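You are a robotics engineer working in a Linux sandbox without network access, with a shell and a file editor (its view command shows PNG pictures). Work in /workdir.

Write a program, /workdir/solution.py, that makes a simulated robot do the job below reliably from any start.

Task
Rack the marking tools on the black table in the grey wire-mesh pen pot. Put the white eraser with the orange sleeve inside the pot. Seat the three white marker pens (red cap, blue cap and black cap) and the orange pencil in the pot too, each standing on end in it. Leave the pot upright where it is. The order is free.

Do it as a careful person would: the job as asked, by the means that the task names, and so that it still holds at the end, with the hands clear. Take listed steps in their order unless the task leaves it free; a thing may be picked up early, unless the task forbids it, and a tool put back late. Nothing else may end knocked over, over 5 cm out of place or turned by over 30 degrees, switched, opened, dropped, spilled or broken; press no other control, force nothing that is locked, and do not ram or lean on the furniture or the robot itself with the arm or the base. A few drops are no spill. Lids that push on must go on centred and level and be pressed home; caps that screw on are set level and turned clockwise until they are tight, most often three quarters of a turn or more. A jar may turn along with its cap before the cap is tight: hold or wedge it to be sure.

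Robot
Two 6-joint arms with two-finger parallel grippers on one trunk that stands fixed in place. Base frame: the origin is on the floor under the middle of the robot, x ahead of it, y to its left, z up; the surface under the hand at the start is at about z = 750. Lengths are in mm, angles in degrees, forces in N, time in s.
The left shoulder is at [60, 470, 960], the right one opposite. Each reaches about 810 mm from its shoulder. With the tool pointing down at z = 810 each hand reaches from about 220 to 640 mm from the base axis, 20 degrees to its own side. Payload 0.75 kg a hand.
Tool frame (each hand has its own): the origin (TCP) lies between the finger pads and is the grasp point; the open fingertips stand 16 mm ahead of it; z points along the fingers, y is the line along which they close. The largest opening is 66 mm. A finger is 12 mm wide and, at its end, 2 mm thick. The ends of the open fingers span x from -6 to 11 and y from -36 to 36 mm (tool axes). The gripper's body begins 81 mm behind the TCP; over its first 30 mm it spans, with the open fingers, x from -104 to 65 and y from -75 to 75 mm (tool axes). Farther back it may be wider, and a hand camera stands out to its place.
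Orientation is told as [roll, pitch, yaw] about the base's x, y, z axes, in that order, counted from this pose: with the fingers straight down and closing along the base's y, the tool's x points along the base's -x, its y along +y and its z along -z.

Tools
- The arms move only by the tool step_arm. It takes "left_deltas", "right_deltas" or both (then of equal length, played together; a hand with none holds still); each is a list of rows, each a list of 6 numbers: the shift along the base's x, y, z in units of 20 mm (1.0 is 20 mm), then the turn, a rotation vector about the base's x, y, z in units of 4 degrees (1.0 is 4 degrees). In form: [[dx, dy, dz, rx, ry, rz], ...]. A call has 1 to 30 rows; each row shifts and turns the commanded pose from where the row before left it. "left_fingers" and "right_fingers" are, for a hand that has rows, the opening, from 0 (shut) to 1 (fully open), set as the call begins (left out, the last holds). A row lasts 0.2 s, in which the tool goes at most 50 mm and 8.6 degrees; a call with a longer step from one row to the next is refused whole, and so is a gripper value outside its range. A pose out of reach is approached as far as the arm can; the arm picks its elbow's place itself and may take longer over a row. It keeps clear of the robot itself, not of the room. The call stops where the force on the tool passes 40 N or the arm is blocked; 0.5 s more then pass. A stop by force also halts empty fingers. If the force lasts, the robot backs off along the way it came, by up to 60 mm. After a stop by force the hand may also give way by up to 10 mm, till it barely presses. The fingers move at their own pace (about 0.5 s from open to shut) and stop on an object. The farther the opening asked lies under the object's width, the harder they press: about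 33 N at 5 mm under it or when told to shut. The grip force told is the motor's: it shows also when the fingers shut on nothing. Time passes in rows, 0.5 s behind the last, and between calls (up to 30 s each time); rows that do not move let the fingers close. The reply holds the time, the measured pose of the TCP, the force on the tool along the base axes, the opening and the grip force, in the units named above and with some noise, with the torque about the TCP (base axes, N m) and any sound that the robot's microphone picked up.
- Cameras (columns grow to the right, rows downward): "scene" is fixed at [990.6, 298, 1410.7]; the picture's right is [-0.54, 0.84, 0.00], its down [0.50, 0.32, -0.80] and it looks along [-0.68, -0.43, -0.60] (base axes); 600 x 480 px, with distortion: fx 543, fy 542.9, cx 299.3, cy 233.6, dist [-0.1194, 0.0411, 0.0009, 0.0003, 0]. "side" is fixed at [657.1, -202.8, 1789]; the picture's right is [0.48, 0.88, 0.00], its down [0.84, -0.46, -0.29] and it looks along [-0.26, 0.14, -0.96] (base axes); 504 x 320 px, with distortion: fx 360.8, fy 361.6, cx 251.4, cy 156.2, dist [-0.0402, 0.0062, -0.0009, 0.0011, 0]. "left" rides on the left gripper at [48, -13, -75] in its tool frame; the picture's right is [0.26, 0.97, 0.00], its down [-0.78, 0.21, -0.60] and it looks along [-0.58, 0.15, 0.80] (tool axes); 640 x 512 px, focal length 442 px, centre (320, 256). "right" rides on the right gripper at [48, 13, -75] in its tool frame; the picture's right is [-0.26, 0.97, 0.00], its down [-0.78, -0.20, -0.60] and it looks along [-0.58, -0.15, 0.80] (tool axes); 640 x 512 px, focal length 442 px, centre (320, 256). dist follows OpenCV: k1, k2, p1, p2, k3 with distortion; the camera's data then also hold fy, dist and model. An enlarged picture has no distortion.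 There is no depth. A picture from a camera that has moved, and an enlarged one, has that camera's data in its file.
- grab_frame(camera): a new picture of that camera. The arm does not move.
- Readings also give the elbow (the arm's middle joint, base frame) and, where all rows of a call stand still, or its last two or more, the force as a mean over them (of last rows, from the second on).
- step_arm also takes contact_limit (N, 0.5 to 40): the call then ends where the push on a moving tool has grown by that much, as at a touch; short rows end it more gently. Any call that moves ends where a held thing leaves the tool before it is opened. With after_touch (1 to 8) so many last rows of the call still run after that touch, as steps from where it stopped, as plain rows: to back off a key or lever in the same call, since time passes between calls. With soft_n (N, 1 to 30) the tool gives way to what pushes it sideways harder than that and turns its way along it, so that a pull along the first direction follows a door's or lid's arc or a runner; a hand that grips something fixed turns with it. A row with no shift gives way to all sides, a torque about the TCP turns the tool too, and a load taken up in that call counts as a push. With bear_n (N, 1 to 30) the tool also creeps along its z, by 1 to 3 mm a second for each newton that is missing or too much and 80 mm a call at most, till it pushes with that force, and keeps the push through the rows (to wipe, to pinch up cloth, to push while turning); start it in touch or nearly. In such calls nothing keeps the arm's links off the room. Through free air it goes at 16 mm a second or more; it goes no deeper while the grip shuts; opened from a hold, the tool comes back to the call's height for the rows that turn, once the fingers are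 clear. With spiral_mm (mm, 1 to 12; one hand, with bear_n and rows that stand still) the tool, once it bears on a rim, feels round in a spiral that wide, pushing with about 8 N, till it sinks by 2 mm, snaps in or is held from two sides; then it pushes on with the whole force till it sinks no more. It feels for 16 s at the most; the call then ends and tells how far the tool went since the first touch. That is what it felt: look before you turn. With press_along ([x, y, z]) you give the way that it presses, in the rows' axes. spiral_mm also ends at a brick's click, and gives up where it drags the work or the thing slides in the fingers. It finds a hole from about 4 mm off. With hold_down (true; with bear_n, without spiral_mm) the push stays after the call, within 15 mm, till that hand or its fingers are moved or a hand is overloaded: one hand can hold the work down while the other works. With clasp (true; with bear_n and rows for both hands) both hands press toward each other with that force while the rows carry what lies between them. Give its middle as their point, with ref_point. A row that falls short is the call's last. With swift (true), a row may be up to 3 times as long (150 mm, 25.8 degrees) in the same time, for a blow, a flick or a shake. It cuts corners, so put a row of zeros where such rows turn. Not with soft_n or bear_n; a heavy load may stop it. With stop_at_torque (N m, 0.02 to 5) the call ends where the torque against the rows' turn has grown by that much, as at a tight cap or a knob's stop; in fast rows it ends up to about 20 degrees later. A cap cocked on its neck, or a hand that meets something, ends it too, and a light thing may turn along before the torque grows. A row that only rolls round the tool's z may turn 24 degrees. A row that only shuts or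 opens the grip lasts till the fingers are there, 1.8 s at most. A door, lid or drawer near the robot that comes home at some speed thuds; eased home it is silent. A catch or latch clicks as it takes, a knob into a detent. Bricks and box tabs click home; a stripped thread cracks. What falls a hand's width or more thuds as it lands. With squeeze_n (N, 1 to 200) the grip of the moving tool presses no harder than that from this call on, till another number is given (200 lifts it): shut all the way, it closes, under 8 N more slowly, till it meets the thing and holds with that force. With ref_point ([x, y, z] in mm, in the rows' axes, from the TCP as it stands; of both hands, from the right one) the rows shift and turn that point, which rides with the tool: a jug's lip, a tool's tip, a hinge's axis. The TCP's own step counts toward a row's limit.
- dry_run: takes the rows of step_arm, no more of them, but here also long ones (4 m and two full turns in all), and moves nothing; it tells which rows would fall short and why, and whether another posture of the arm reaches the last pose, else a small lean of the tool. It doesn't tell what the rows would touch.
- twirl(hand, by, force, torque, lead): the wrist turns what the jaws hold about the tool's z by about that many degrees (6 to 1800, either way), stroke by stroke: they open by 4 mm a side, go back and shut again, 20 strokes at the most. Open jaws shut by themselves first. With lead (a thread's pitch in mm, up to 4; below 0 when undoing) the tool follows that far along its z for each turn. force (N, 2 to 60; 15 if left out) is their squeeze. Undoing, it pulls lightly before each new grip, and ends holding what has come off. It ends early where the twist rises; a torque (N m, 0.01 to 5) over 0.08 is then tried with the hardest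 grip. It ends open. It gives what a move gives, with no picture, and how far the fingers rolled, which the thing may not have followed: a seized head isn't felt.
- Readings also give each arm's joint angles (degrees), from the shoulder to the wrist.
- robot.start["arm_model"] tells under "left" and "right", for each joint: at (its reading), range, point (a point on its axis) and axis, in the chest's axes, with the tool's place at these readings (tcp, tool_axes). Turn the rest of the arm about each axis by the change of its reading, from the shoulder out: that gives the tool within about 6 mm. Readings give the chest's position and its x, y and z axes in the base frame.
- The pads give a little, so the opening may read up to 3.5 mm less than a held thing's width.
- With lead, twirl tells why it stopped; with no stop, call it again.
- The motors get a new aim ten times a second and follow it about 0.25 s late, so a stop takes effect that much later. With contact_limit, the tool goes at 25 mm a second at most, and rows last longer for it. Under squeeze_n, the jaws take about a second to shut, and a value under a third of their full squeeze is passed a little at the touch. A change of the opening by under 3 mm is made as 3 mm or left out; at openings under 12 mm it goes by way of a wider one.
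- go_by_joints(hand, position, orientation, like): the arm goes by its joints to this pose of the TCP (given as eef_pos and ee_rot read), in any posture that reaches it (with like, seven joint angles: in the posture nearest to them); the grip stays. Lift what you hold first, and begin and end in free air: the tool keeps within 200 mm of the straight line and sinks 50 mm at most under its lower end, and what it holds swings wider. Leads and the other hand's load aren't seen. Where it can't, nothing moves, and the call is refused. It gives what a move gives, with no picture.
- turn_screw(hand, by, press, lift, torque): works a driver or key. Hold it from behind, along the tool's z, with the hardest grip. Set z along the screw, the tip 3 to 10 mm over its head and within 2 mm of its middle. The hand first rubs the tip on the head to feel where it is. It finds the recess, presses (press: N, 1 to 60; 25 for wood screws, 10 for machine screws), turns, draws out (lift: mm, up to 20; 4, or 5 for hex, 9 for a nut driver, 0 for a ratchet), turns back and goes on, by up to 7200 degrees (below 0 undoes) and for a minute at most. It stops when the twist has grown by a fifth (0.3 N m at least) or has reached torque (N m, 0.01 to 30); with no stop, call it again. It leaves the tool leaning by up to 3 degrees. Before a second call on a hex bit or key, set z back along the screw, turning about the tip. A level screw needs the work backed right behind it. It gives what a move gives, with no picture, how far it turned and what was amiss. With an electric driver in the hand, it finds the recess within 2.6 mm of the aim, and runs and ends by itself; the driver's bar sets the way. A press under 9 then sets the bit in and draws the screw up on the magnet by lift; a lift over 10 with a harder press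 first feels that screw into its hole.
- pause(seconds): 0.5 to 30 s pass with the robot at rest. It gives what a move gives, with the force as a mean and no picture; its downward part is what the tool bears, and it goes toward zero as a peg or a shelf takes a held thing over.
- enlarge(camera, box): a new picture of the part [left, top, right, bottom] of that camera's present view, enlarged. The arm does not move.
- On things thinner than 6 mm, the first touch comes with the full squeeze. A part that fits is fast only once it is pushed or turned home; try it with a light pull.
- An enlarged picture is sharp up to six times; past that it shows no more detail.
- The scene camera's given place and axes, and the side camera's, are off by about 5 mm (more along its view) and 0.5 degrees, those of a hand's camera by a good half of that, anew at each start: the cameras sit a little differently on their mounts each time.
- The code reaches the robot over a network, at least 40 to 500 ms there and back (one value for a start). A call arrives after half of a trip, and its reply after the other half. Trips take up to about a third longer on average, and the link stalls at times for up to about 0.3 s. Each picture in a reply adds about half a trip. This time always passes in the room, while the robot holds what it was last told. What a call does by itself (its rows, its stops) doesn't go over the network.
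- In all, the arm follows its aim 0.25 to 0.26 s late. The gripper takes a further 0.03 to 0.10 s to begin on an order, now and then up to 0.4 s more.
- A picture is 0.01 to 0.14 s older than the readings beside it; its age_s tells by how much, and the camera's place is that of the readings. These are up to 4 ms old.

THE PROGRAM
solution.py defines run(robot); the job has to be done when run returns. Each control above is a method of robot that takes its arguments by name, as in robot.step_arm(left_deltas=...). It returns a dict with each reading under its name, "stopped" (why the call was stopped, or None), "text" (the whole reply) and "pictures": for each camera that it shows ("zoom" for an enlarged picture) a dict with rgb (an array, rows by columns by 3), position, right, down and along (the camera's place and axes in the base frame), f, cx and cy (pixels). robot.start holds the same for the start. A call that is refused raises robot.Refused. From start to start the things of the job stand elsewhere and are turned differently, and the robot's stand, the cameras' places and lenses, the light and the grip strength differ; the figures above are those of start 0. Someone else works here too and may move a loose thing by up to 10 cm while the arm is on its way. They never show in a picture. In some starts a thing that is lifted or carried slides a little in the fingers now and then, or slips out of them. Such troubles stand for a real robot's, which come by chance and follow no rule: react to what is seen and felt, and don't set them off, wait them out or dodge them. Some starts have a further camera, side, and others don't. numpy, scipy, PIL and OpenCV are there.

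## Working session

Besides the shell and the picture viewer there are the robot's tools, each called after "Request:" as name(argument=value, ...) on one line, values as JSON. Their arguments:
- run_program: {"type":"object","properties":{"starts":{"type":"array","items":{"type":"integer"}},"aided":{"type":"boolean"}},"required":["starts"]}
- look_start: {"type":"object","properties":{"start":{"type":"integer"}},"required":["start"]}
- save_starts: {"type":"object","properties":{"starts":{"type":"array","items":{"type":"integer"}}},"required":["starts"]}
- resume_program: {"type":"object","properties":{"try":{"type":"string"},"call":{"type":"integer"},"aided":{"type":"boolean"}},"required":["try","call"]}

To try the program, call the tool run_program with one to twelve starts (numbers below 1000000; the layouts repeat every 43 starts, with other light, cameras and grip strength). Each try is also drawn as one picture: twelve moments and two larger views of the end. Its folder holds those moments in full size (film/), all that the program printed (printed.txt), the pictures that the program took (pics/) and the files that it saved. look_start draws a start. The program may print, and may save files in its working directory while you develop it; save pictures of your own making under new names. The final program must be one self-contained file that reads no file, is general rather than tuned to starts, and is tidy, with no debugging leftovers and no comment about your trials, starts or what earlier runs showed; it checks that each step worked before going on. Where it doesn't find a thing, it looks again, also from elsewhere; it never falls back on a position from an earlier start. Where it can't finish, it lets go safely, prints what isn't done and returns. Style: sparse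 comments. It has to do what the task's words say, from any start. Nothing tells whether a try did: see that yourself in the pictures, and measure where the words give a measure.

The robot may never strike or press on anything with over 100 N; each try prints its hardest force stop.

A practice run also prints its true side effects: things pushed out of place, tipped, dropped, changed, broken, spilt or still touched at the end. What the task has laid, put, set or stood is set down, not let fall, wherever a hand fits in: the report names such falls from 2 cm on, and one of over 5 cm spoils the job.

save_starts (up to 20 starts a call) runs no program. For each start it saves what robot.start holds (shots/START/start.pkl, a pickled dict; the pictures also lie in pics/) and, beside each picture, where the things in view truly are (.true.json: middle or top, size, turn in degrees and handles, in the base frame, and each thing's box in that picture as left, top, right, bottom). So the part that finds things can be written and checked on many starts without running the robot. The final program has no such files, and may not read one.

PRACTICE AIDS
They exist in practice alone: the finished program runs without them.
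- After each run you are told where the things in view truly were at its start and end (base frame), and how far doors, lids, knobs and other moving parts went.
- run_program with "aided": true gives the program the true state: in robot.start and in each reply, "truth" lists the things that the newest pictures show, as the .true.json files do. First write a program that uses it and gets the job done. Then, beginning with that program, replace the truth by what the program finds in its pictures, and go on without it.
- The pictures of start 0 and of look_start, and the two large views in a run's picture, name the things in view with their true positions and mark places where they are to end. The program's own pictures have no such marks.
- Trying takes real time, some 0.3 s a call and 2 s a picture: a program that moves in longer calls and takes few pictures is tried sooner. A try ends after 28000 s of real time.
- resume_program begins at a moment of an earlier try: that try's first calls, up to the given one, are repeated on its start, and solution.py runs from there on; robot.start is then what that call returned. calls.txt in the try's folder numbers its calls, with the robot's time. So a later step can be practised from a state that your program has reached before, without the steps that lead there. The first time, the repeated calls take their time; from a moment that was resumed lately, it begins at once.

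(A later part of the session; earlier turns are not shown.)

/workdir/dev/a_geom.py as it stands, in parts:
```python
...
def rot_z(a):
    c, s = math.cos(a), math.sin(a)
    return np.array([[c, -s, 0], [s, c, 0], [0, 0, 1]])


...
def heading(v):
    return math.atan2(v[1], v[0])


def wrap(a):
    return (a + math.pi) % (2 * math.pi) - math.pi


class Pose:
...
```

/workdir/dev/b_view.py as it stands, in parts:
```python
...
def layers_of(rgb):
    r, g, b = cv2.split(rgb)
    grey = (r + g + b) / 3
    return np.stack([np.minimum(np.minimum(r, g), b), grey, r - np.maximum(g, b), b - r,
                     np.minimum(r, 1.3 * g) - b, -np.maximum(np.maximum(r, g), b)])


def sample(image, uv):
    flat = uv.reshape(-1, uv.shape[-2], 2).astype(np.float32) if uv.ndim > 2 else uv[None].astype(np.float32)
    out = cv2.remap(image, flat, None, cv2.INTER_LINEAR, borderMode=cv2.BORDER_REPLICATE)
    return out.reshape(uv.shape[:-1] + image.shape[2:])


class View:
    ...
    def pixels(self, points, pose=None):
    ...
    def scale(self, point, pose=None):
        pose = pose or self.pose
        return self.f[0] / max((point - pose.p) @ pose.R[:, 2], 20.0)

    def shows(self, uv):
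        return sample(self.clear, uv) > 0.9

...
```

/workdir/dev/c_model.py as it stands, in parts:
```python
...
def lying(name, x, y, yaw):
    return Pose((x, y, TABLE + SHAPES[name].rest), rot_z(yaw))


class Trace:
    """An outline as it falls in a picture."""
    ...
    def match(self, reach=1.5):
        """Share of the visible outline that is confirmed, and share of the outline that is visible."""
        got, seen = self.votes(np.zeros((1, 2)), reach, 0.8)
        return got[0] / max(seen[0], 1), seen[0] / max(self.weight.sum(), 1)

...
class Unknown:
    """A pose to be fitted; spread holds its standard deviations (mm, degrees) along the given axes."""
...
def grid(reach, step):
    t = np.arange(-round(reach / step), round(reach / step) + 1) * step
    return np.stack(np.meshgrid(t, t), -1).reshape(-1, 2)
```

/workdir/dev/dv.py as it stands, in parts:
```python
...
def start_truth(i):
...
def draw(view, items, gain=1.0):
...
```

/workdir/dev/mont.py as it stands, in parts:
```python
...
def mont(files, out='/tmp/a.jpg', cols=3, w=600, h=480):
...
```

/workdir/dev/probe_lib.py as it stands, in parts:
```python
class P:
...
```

View /tmp/a.jpg

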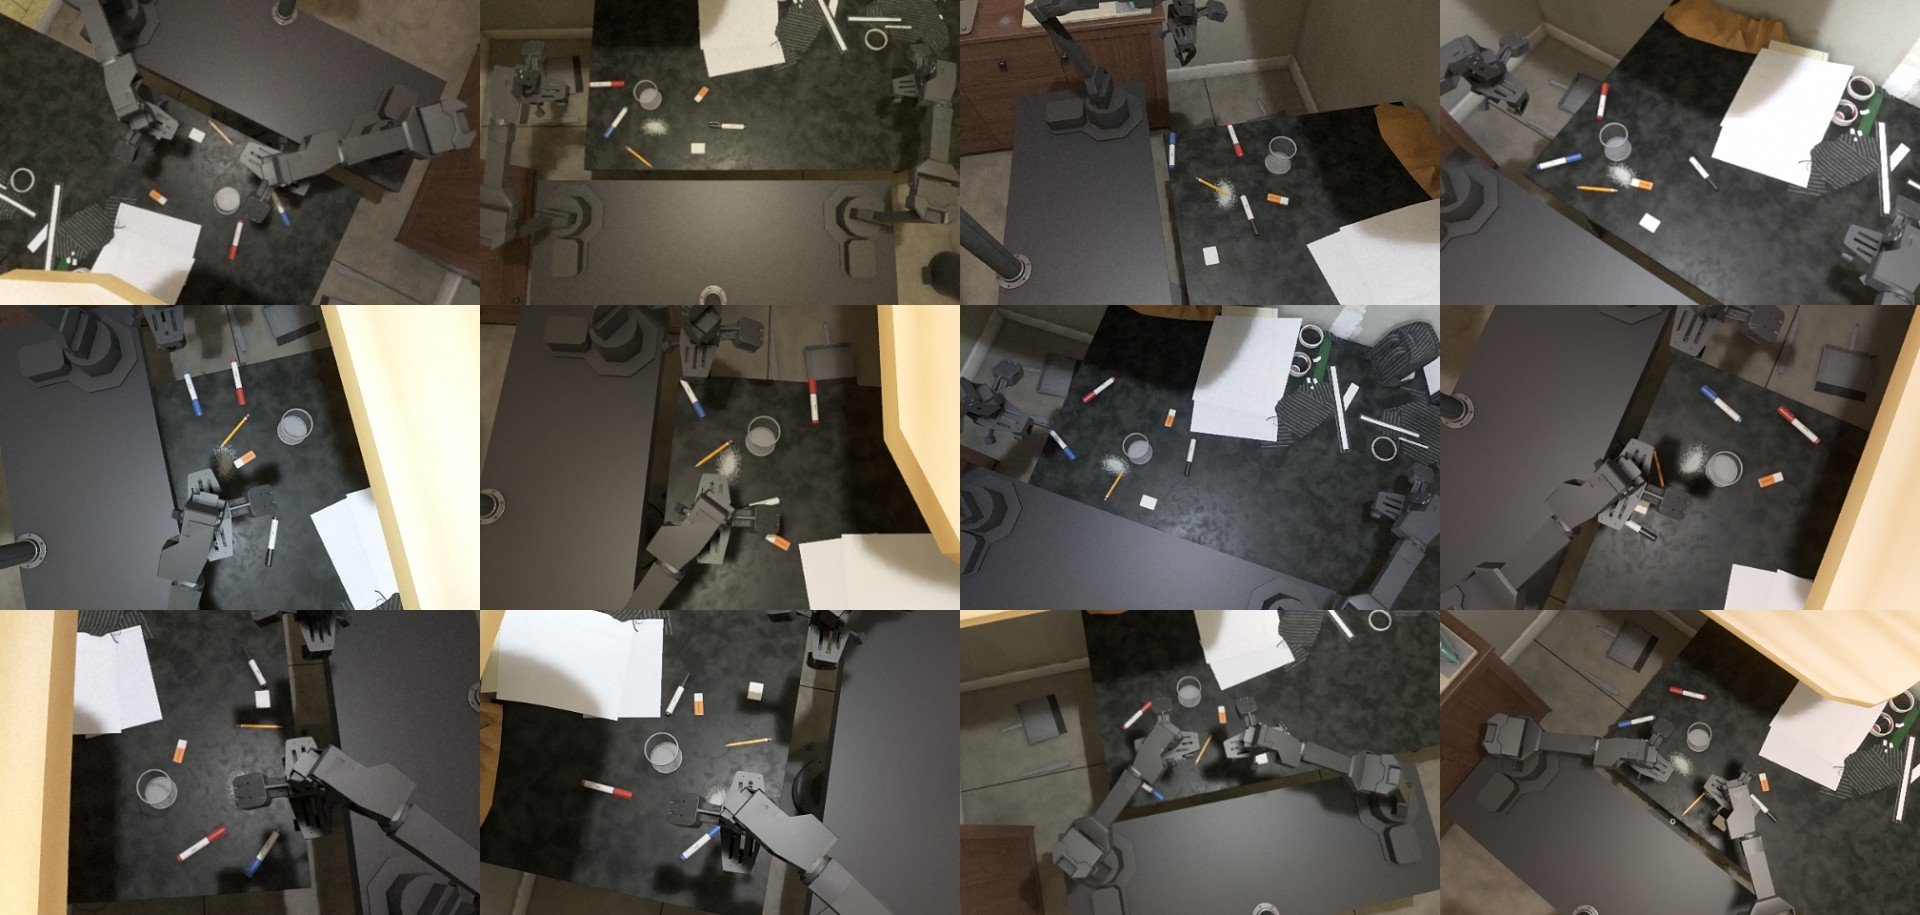

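```bash
cd /workdir/dev && cat > d_search.py <<'E'
# ---------------------------------------------------------------- searching the table

AREA = (vec(130, -680), vec(830, 680))
CELL = 2.0


def plan_view(view, camera, centre, half, z):
    """The picture laid on the level z, in a box about centre."""
    x, y = (c + np.arange(-int(h / CELL), int(h / CELL) + 1) * CELL for c, h in zip(centre, half))
    points = np.stack(np.broadcast_arrays(x[None], y[:, None], z), -1)
    uv = view.pixels(points, camera)
    zoom = view.scale(np.r_[centre, z], camera) * CELL
    rgb = cv2.GaussianBlur(view.rgb, (0, 0), min(0.4 * zoom, 3)) if zoom > 1.5 else view.rgb
    seen = view.shows(uv) & ((points - camera.p) @ camera.R[:, 2] > 30)
    return sample(rgb, uv), seen, points[..., :2]


def peaks(score, count, apart):
    score, out = score.copy(), []
    for _ in range(count):
        i, j = np.unravel_index(np.argmax(score), score.shape)
        if score[i, j] > 0:
            out.append((i, j))
        score[max(i - apart, 0):i + apart + 1, max(j - apart, 0):j + apart + 1] = -9
    return out


def pot_places(view, camera, centre, half, count):
    total = 0
    for z, share in ((97.6, 1.0), (10.8, 0.6)):
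        rgb, seen, points = plan_view(view, camera, centre, half + 50, TABLE + z)
        level = np.log(rgb.mean(2) + 12)
        thin = cv2.morphologyEx(level, cv2.MORPH_TOPHAT, np.ones((7, 7), np.uint8))
        r = np.hypot(*grid(50, CELL).T).reshape(51, 51)
        ring, beside = np.exp(-((r - 39.3) / 1.8) ** 2), np.exp(-((r - 47) / 2.5) ** 2)
        kernel = (ring / ring.sum() - beside / beside.sum()).astype(np.float32)
        total = total + share * cv2.filter2D(np.minimum(thin, 0.45) * seen, -1, kernel)
    total, points = total[25:-25, 25:-25], points[25:-25, 25:-25]
    return [lying("pot", *points[k], 0) for k in peaks(total, count, 10)]


def lying_places(view, camera, names, centre, half, count):
    rgb, seen, points = plan_view(view, camera, centre, half + 70, TABLE + 7)
    stack = layers_of(rgb)
    level = stack[GREY] + 25
    maps = [np.log(stack[WHITE] + 15), np.log(level), stack[RED] / level, stack[BLUE] / level, stack[ORANGE] / level]
    maps = [np.where(seen, m, np.median(m[seen]) if seen.any() else 0).astype(np.float32) for m in maps]
    h, w = seen.shape
    best = {name: (np.full((h, w), -9, np.float32), np.zeros((h, w))) for name in names}
    for degrees in range(0, 180, 5):
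        c, s = abs(math.cos(rad(degrees))), abs(math.sin(rad(degrees)))
        size = (int(w * c + h * s), int(w * s + h * c))
        M = cv2.getRotationMatrix2D((w / 2, h / 2), degrees, 1)
        M[:, 2] += (size[0] - w) / 2, (size[1] - h) / 2
        turned = [cv2.warpAffine(m, M, size, borderMode=cv2.BORDER_REPLICATE) for m in maps]
        blurred = {}

        def box(layer, x, length, width, y=0):
            key = layer, int(length / CELL) | 1, int(width / CELL) | 1
            if key not in blurred:
                blurred[key] = cv2.blur(turned[layer], key[1:])
            return np.roll(blurred[key], (-round(y / CELL), -round(x / CELL)), (0, 1))

        def stripe(layer, x, length, width, beside, full):
            out = np.maximum(box(layer, x, length, width, beside), box(layer, x, length, width, -beside))
            return np.minimum((box(layer, x, length, width) - out) / full, 1)

        for way in (1, -1):
            barrel = np.sort([stripe(WHITE, way * x, 24, 6, 18, 0.7) for x in (-45, -20, 4)], 0)
            barrel = 0.5 * barrel[0] + 0.3 * barrel[1] + 0.2 * barrel[2]
            for name in names:
                if name == "pencil":
                    parts = [stripe(ORANGE, way * x, 28, 2, 10, 0.6) for x in (-32, 0, 32)]
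                    score = 0.5 * np.min(parts, 0) + 0.5 * np.mean(parts, 0)
                    score += 0.2 * (box(ORANGE, way * 54, 10, 2) - box(ORANGE, way * -56, 10, 2))
                elif name == "eraser":
                    sleeve = np.minimum(box(ORANGE, way * -12, 30, 16) + box(RED, way * -12, 30, 16), 1.2)
                    sleeve -= np.maximum(box(ORANGE, way * -12, 30, 6, 22), box(ORANGE, way * -12, 30, 6, -22))
                    tip = np.minimum(box(WHITE, way * 19, 16, 14) - box(WHITE, way * -12, 30, 16), 0.8)
                    score = np.minimum(sleeve, 2 * tip) + 0.3 * tip + 0.2 * stripe(GREY, way * 19, 16, 6, 20, 0.7)
                else:
                    ends = np.minimum(box(WHITE, way * 8, 14, 6) - box(WHITE, way * 30, 14, 6),
                                      box(WHITE, way * -49, 14, 6) - box(WHITE, way * -69, 14, 6))
                    score = 0.6 * barrel + 0.4 * np.minimum(ends, 1)
                    if name == "black marker":
                        tint = np.maximum(*(stripe(k, way * x, 34, 6, 18, 0.4) for k, x in ((RED, 44), (BLUE, 44))))
                        score -= 0.5 * np.maximum(tint, 0)
                    else:
                        cap = stripe(RED if name == "red marker" else BLUE, way * 44, 38, 6, 18, 0.5)
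                        score = np.minimum(0.5 * (score + cap), 2 * cap)
                score = cv2.warpAffine(score, M, (w, h), flags=cv2.WARP_INVERSE_MAP | cv2.INTER_LINEAR)
                top, yaw = best[name]
                yaw[score > top] = rad(degrees) + (way < 0) * math.pi
                np.maximum(top, score, out=top)
    out = {}
    for name, (top, yaw) in best.items():
        top, yaw, at = (a[35:-35, 35:-35] for a in (np.where(seen, top, -9), yaw, points))
        out[name] = [lying(name, *at[k], yaw[k]) for k in peaks(top, count, 12)]
    return out


def twins(name, pose):
    """The poses that are easily mistaken for this one."""
    shift = {"black marker": -41.0, "pencil": -1.5}.get(name)
    return [pose] if shift is None else [pose, pose @ Pose((shift, 0, 0), rot_z(math.pi))]


def settle_on_table(view, camera, name, pose):
    thing = Unknown(pose, (6, 6, 0, 0, 0, 0 if name == "pot" else 6))
    span = float(np.clip(4 * view.scale(pose.p, camera), 3, 12))
    fit([(view, Unknown(camera, (0,) * 6), Pose(), name, thing)], (span, span / 2 + 1, 2.5))
    return thing.pose


def search(view, camera, names, centre=None, reach=0, count=3):
    """For each name, the places on the table where it may be, as (match, pose), best first."""
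    centre, half = ((AREA[0] + AREA[1]) / 2, (AREA[1] - AREA[0]) / 2) if centre is None else (centre[:2], vec(reach, reach))
    flat = [name for name in names if name != "pot"]
    places = lying_places(view, camera, flat, centre, half, count) if flat else {}
    if "pot" in names:
        places["pot"] = pot_places(view, camera, centre, half, count)
    out = {}
    for name, poses in places.items():
        out[name] = []
        for pose in poses:
            options = [settle_on_table(view, camera, name, twin) for twin in twins(name, pose)]
            marks = [Trace(view, name, option, camera).match() for option in options]
            marks = [match * min(1, seen / 0.6) for match, seen in marks]
            out[name].append((max(marks), options[int(np.argmax(marks))]))
        out[name].sort(key=lambda entry: -entry[0])
    return out


E
cat > t10.py <<'E'
for f in ('a_geom','b_view','c_model','d_search','dv'): exec(open(f+'.py').read())
cam=sys.argv[1]
for i in range(30):
    s,tr=start_truth(i); v=View(s['pictures'][cam]); t0=time.time()
    r=search(v,v.pose,list(SHAPES)); line=f'{i:2d} {time.time()-t0:.1f}s'
    for n in SHAPES:
        good=[m for m,P in r[n] if norm(P.p-tr[n].p)<22 and (n=='pot' or P.R[:,0]@tr[n].R[:,0]>.95)]
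        bad=[m for m,P in r[n] if not(norm(P.p-tr[n].p)<22 and (n=='pot' or P.R[:,0]@tr[n].R[:,0]>.95))]
        g=max(good+[0]);b=max(bad+[0]); line+=f' | {n[:5]} {g:.2f} {b:.2f}'+('!' if g<b+.1 else ' ')
    print(line)
E
python3 t10.py scene
```

```text
 0 5.2s | pot 0.66 0.00  | erase 0.78 0.38  | penci 0.89 0.76  | red m 0.93 0.47  | blue  0.88 0.49  | black 0.00 0.69!
 1 4.9s | pot 0.58 0.00  | erase 0.74 0.42  | penci 0.81 0.70  | red m 0.92 0.30  | blue  0.81 0.40  | black 0.70 0.67!
 2 5.5s | pot 0.46 0.06  | erase 0.80 0.49  | penci 0.77 0.21  | red m 0.91 0.41  | blue  0.80 0.46  | black 0.77 0.61 
 3 5.1s | pot 0.00 0.62! | erase 0.00 0.88! | penci 0.78 0.66  | red m 0.00 0.90! | blue  0.00 0.90! | black 0.00 0.74!
 4 4.7s | pot 0.47 0.22  | erase 0.74 0.55  | penci 0.79 0.78! | red m 0.95 0.52  | blue  0.90 0.62  | black 0.78 0.73!
 5 5.5s | pot 0.63 0.01  | erase 0.83 0.37  | penci 0.95 0.62  | red m 0.55 0.32  | blue  0.87 0.47  | black 0.00 0.69!
 6 6.0s | pot 0.48 0.00  | erase 0.89 0.47  | penci 0.00 0.71! | red m 0.89 0.52  | blue  0.85 0.53  | black 0.00 0.65!
 7 6.6s | pot 0.52 0.08  | erase 0.89 0.52  | penci 0.90 0.62  | red m 0.97 0.42  | blue  0.95 0.50  | black 0.00 0.76!
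 8 7.1s | pot 0.62 0.03  | erase 0.79 0.46  | penci 0.82 0.68  | red m 0.88 0.57  | blue  0.81 0.78! | black 0.00 0.71!
 9 7.1s | pot 0.61 0.22  | erase 0.00 0.32! | penci 0.85 0.64  | red m 0.93 0.28  | blue  0.83 0.46  | black 0.00 0.71!
10 6.5s | pot 0.63 0.00  | erase 0.66 0.37  | penci 0.71 0.70! | red m 0.96 0.65  | blue  0.84 0.34  | black 0.00 0.69!
11 6.9s | pot 0.55 0.04  | erase 0.84 0.54  | penci 0.76 0.72! | red m 0.93 0.65  | blue  0.85 0.55  | black 0.81 0.63 
12 6.8s | pot 0.38 0.00  | erase 0.94 0.53  | penci 0.61 0.53! | red m 0.00 0.88! | blue  0.90 0.59  | black 0.00 0.67!
13 6.8s | pot 0.49 0.10  | erase 0.69 0.34  | penci 0.00 0.77! | red m 0.91 0.39  | blue  0.89 0.34  | black 0.76 0.66!
14 6.6s | pot 0.62 0.10  | erase 0.84 0.45  | penci 0.00 0.90! | red m 0.92 0.64  | blue  0.87 0.43  | black 0.00 0.68!
15 6.0s | pot 0.55 0.03  | erase 0.79 0.46  | penci 0.75 0.75! | red m 0.92 0.42  | blue  0.85 0.26  | black 0.00 0.72!
16 6.4s | pot 0.62 0.02  | erase 0.80 0.57  | penci 0.00 0.78! | red m 0.94 0.67  | blue  0.72 0.58  | black 0.79 0.68 
17 6.8s | pot 0.65 0.05  | erase 0.90 0.54  | penci 0.83 0.81! | red m 0.95 0.68  | blue  0.85 0.59  | black 0.92 0.66 
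18 6.3s | pot 0.65 0.01  | erase 0.81 0.40  | penci 0.86 0.67  | red m 0.63 0.48  | blue  0.93 0.49  | black 0.00 0.69!
19 6.6s | pot 0.49 0.01  | erase 0.81 0.40  | penci 0.80 0.63  | red m 0.92 0.51  | blue  0.90 0.28  | black 0.78 0.68!
20 6.1s | pot 0.55 0.01  | erase 0.86 0.47  | penci 0.00 0.83! | red m 0.97 0.65  | blue  0.91 0.18  | black 0.84 0.49 
21 6.3s | pot 0.60 0.12  | erase 0.69 0.45  | penci 0.93 0.76  | red m 0.92 0.66  | blue  0.84 0.47  | black 0.00 0.70!
22 6.7s | pot 0.66 0.00  | erase 0.90 0.42  | penci 0.80 0.76! | red m 0.94 0.35  | blue  0.75 0.83! | black 0.66 0.67!
23 6.1s | pot 0.52 0.01  | erase 0.00 0.56! | penci 0.76 0.77! | red m 0.93 0.66  | blue  0.84 0.37  | black 0.85 0.65 
24 6.2s | pot 0.65 0.05  | erase 0.86 0.55  | penci 0.94 0.64  | red m 0.93 0.67  | blue  0.80 0.50  | black 0.83 0.64 
25 6.7s | pot 0.56 0.00  | erase 0.94 0.54  | penci 0.84 0.67  | red m 0.90 0.40  | blue  0.00 0.85! | black 0.87 0.63 
26 6.4s | pot 0.56 0.05  | erase 0.84 0.35  | penci 0.88 0.77  | red m 0.93 0.59  | blue  0.78 0.43  | black 0.00 0.73!
27 6.8s | pot 0.53 0.04  | erase 0.82 0.49  | penci 0.84 0.73  | red m 0.91 0.24  | blue  0.77 0.26  | black 0.71 0.71!
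28 6.4s | pot 0.65 0.07  | erase 0.00 0.41! | penci 0.00 0.76! | red m 0.92 0.46  | blue  0.88 0.43  | black 0.68 0.70!
29 6.2s | pot 0.53 0.05  | erase 0.90 0.47  | penci 0.76 0.66! | red m 0.88 0.54  | blue  0.92 0.63  | black 0.77 0.65 
```

```bash
cd /workdir/dev && cat > t11.py <<'E'
for f in ('a_geom','b_view','c_model','d_search','dv'): exec(open(f+'.py').read())
ims=[]
for i,names in ((3,['red marker']),(0,['pencil','black marker']),(6,['pencil','black marker']),(9,['eraser','black marker']),(14,['pencil']),(22,['blue marker']),(23,['eraser']),(12,['red marker'])):
    s,tr=start_truth(i); v=View(s['pictures']['scene']); r=search(v,v.pose,names)
    for n in names:
        print(i,n,[(round(float(m),2),(P.p-tr[n].p)[:2].round().tolist(),round(math.degrees(wrap(heading(P.R[:,0])-heading(tr[n].R[:,0]))))) for m,P in r[n]])
    im=draw(v,[(n,P,None,(0,255,0) if k==0 else (255,0,255)) for k,n in enumerate(names) for m,P in r[n]]); ims.append(im)
mont(ims,cols=4,w=480,h=384)
E
python3 t11.py
```

```text
3 red marker [(0.9, [-29.0, 5.0], 0), (0.65, [-28.0, -6.0], 1), (0.25, [-23.0, -61.0], -180)]
0 pencil [(0.89, [8.0, 1.0], -1), (0.76, [-17.0, -8.0], -180), (0.66, [33.0, 10.0], 0)]
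0 black marker [(0.69, [-41.0, -15.0], 178), (0.68, [-52.0, 393.0], -33), (0.45, [-53.0, -18.0], 178)]
6 pencil [(0.71, [21.0, -22.0], 180), (0.68, [-1.0, -15.0], 178), (0.48, [49.0, -31.0], -180)]
6 black marker [(0.65, [216.0, 337.0], -107), (0.65, [215.0, 337.0], -108), (0.61, [-100.0, 441.0], -72)]
9 eraser [(0.32, [3.0, 236.0], 174), (0.31, [-301.0, -101.0], 48), (0.26, [-31.0, 244.0], -9)]
9 black marker [(0.71, [37.0, 471.0], -23), (0.63, [17.0, -53.0], -177), (0.63, [17.0, -53.0], -178)]
14 pencil [(0.9, [13.0, -1.0], -180), (0.65, [30.0, 20.0], -180), (0.62, [-9.0, -27.0], -1)]
22 blue marker [(0.83, [-22.0, 6.0], 0), (0.75, [-17.0, 7.0], -1), (0.63, [-59.0, 1.0], 178)]
23 eraser [(0.56, [163.0, 385.0], -42), (0.34, [-145.0, 84.0], 94), (0.17, [-152.0, 110.0], -92)]
12 red marker [(0.88, [-22.0, -4.0], 0), (0.6, [13.0, -27.0], -180), (0.37, [-54.0, 17.0], -3)]
```

View /tmp/a.jpg

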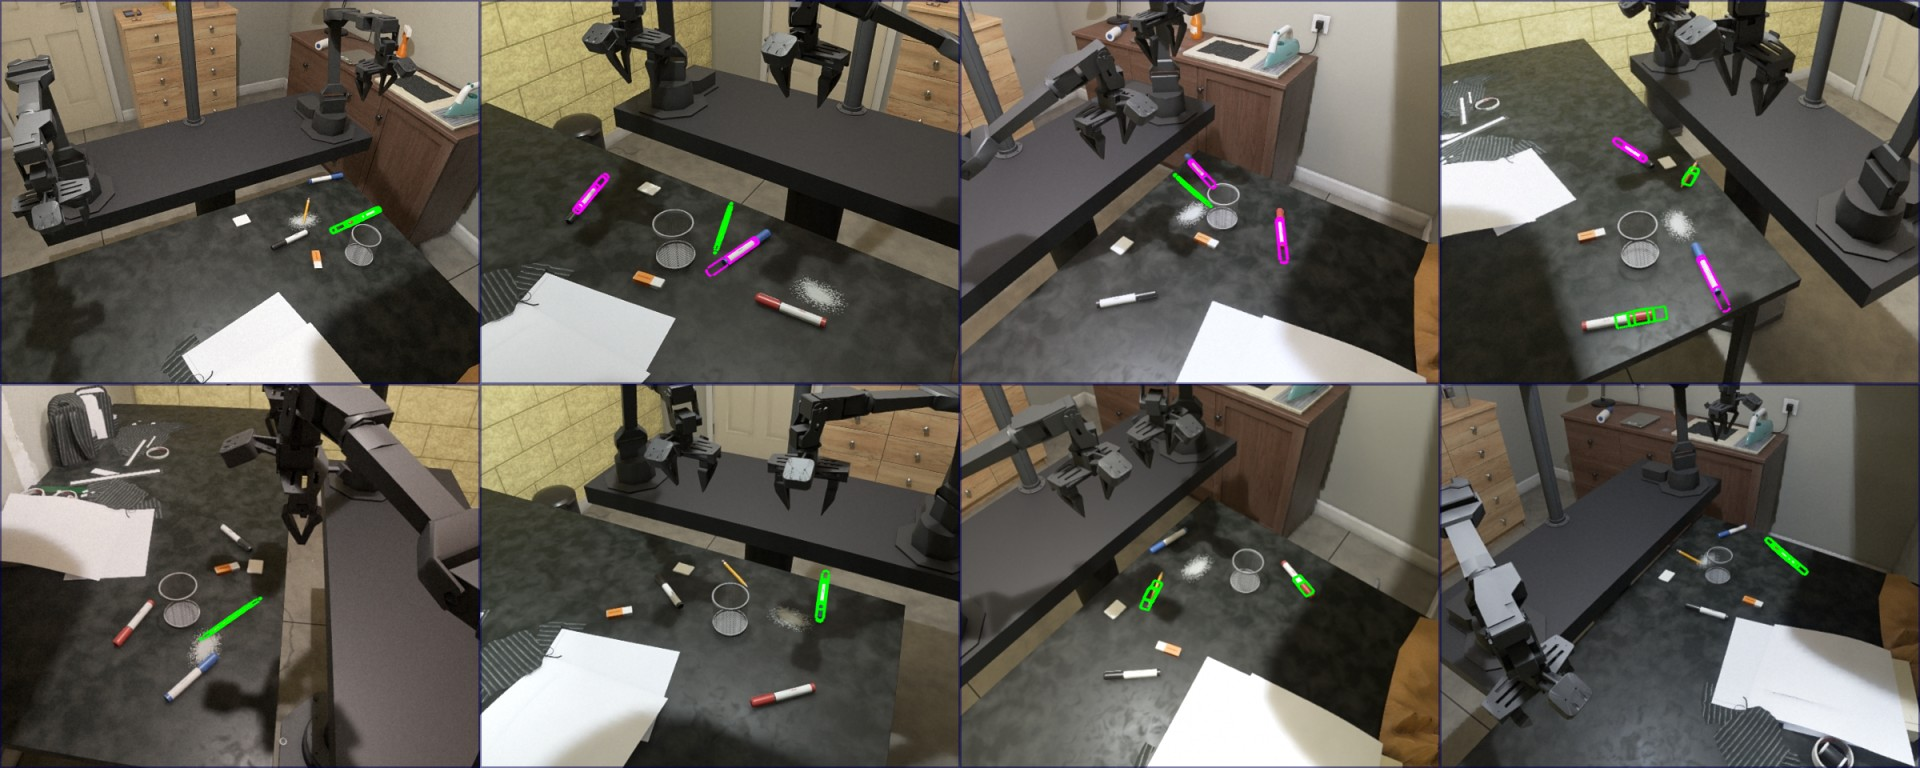

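```bash
cd /workdir; ls; ls dev runs; cat dev/a_geom.py dev/b_view.py
```

```text
dev
lay.py
pics
runs
shots
solution.py
start0
dev:
a_geom.py
b_view.py
c_model.py
cal.pkl
d_search.py
dv.py
kin.py
meas.py
meas2.py
mont.py
p1.py
p2.py
p3.py
p4.py
probe_lib.py
t1.py
t10.py
t11.py
t2.py
t3.py
t4.py
t5.py
t6.py
t7.py
t8.py
t9.py

runs:
003_start0
004_start0
005_start0
006_start22
006_start27
007_start22
import math

import cv2
import numpy as np
from scipy.spatial.transform import Rotation

TABLE = 750.0
UP = np.array([0.0, 0.0, 1.0])
DOWN = np.diag([-1.0, 1.0, -1.0])
HANDS = ("left", "right")
rad = math.radians
norm = np.linalg.norm


def vec(*values):
    return np.array(values, float)


def unit(v):
    return v / (norm(v, axis=-1, keepdims=True) + 1e-12)


def rot_y(a):
    c, s = math.cos(a), math.sin(a)
    return np.array([[c, 0, s], [0, 1, 0], [-s, 0, c]])


def rot_z(a):
    c, s = math.cos(a), math.sin(a)
    return np.array([[c, -s, 0], [s, c, 0], [0, 0, 1]])


def rot_of(v):
    return cv2.Rodrigues(np.asarray(v, float))[0]


def turn_of(R):
    return Rotation.from_matrix(R).as_rotvec()


def heading(v):
    return math.atan2(v[1], v[0])


def wrap(a):
    return (a + math.pi) % (2 * math.pi) - math.pi


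class Pose:
    def __init__(self, p=(0, 0, 0), R=None):
        self.p = np.array(p, float)
        self.R = np.eye(3) if R is None else R

    def __matmul__(self, other):
        return Pose(self.p + self.R @ other.p, self.R @ other.R)

    def __call__(self, points):
        return np.asarray(points, float) @ self.R.T + self.p

    def inv(self):
        return Pose(-self.R.T @ self.p, self.R.T)

    def moved(self, shift, turn=None):
        return Pose(self.p + shift, self.R if turn is None else rot_of(turn) @ self.R)

    def minus(self, other):
        return np.r_[self.p - other.p, turn_of(self.R @ other.R.T)]

    def toward(self, other, share):
        d = other.minus(self) * share
        return self.moved(d[:3], d[3:])


# ---------------------------------------------------------------- pictures

LAYERS = ("white", "grey", "red", "blue", "orange", "dark")
WHITE, GREY, RED, BLUE, ORANGE, DARK = range(6)


def layers_of(rgb):
    r, g, b = cv2.split(rgb)
    grey = (r + g + b) / 3
    return np.stack([np.minimum(np.minimum(r, g), b), grey, r - np.maximum(g, b), b - r,
                     np.minimum(r, 1.3 * g) - b, -np.maximum(np.maximum(r, g), b)])


def sample(image, uv):
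    flat = uv.reshape(-1, uv.shape[-2], 2).astype(np.float32) if uv.ndim > 2 else uv[None].astype(np.float32)
    out = cv2.remap(image, flat, None, cv2.INTER_LINEAR, borderMode=cv2.BORDER_REPLICATE)
    return out.reshape(uv.shape[:-1] + image.shape[2:])


class View:
    def __init__(self, picture):
        self.rgb = np.asarray(picture["rgb"])[..., :3].astype(np.float32)
        axes = np.c_[picture["right"], picture["down"], picture["along"]]
        self.pose = Pose(picture["position"], Rotation.from_matrix(axes).as_matrix())
        self.f = vec(picture["f"], picture.get("fy", picture["f"]))
        self.c = vec(picture["cx"], picture["cy"])
        self.dist = picture.get("dist")
        self.size = vec(self.rgb.shape[1], self.rgb.shape[0])
        self.clear = np.ones(self.rgb.shape[:2], np.float32)
        self.clear[[0, 1, -2, -1]] = 0
        self.clear[:, [0, 1, -2, -1]] = 0
        self.cache = {}

    def pixels(self, points, pose=None):
        pose = pose or self.pose
        d = (np.asarray(points) - pose.p) @ pose.R
        xy = np.clip(d[..., :2] / np.maximum(d[..., 2:], 1.0), -4, 4)
        if self.dist is not None:
            k1, k2, p1, p2, k3 = self.dist
            x, y = xy[..., 0], xy[..., 1]
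            r = np.minimum(x * x + y * y, 1.2)
            g = 1 + r * (k1 + r * (k2 + r * k3))
            xy = np.stack([x * g + 2 * p1 * x * y + p2 * (r + 2 * x * x),
                           y * g + p1 * (r + 2 * y * y) + 2 * p2 * x * y], -1)
        return xy * self.f + self.c

    def scale(self, point, pose=None):
        pose = pose or self.pose
        return self.f[0] / max((point - pose.p) @ pose.R[:, 2], 20.0)

    def shows(self, uv):
        return sample(self.clear, uv) > 0.9

    def layers(self, blur):
        if blur not in self.cache:
            self.cache[blur] = layers_of(cv2.GaussianBlur(self.rgb, (0, 0), blur))
        return self.cache[blur]

    def hide(self, points, margin=3):
        uv = np.clip(self.pixels(points), -3000, 3000)
        hull = cv2.convexHull(uv.round().astype(np.int32))
        cv2.fillConvexPoly(self.clear, hull, 0)
        cv2.polylines(self.clear, [hull], True, 0, 2 * margin + 1)
```

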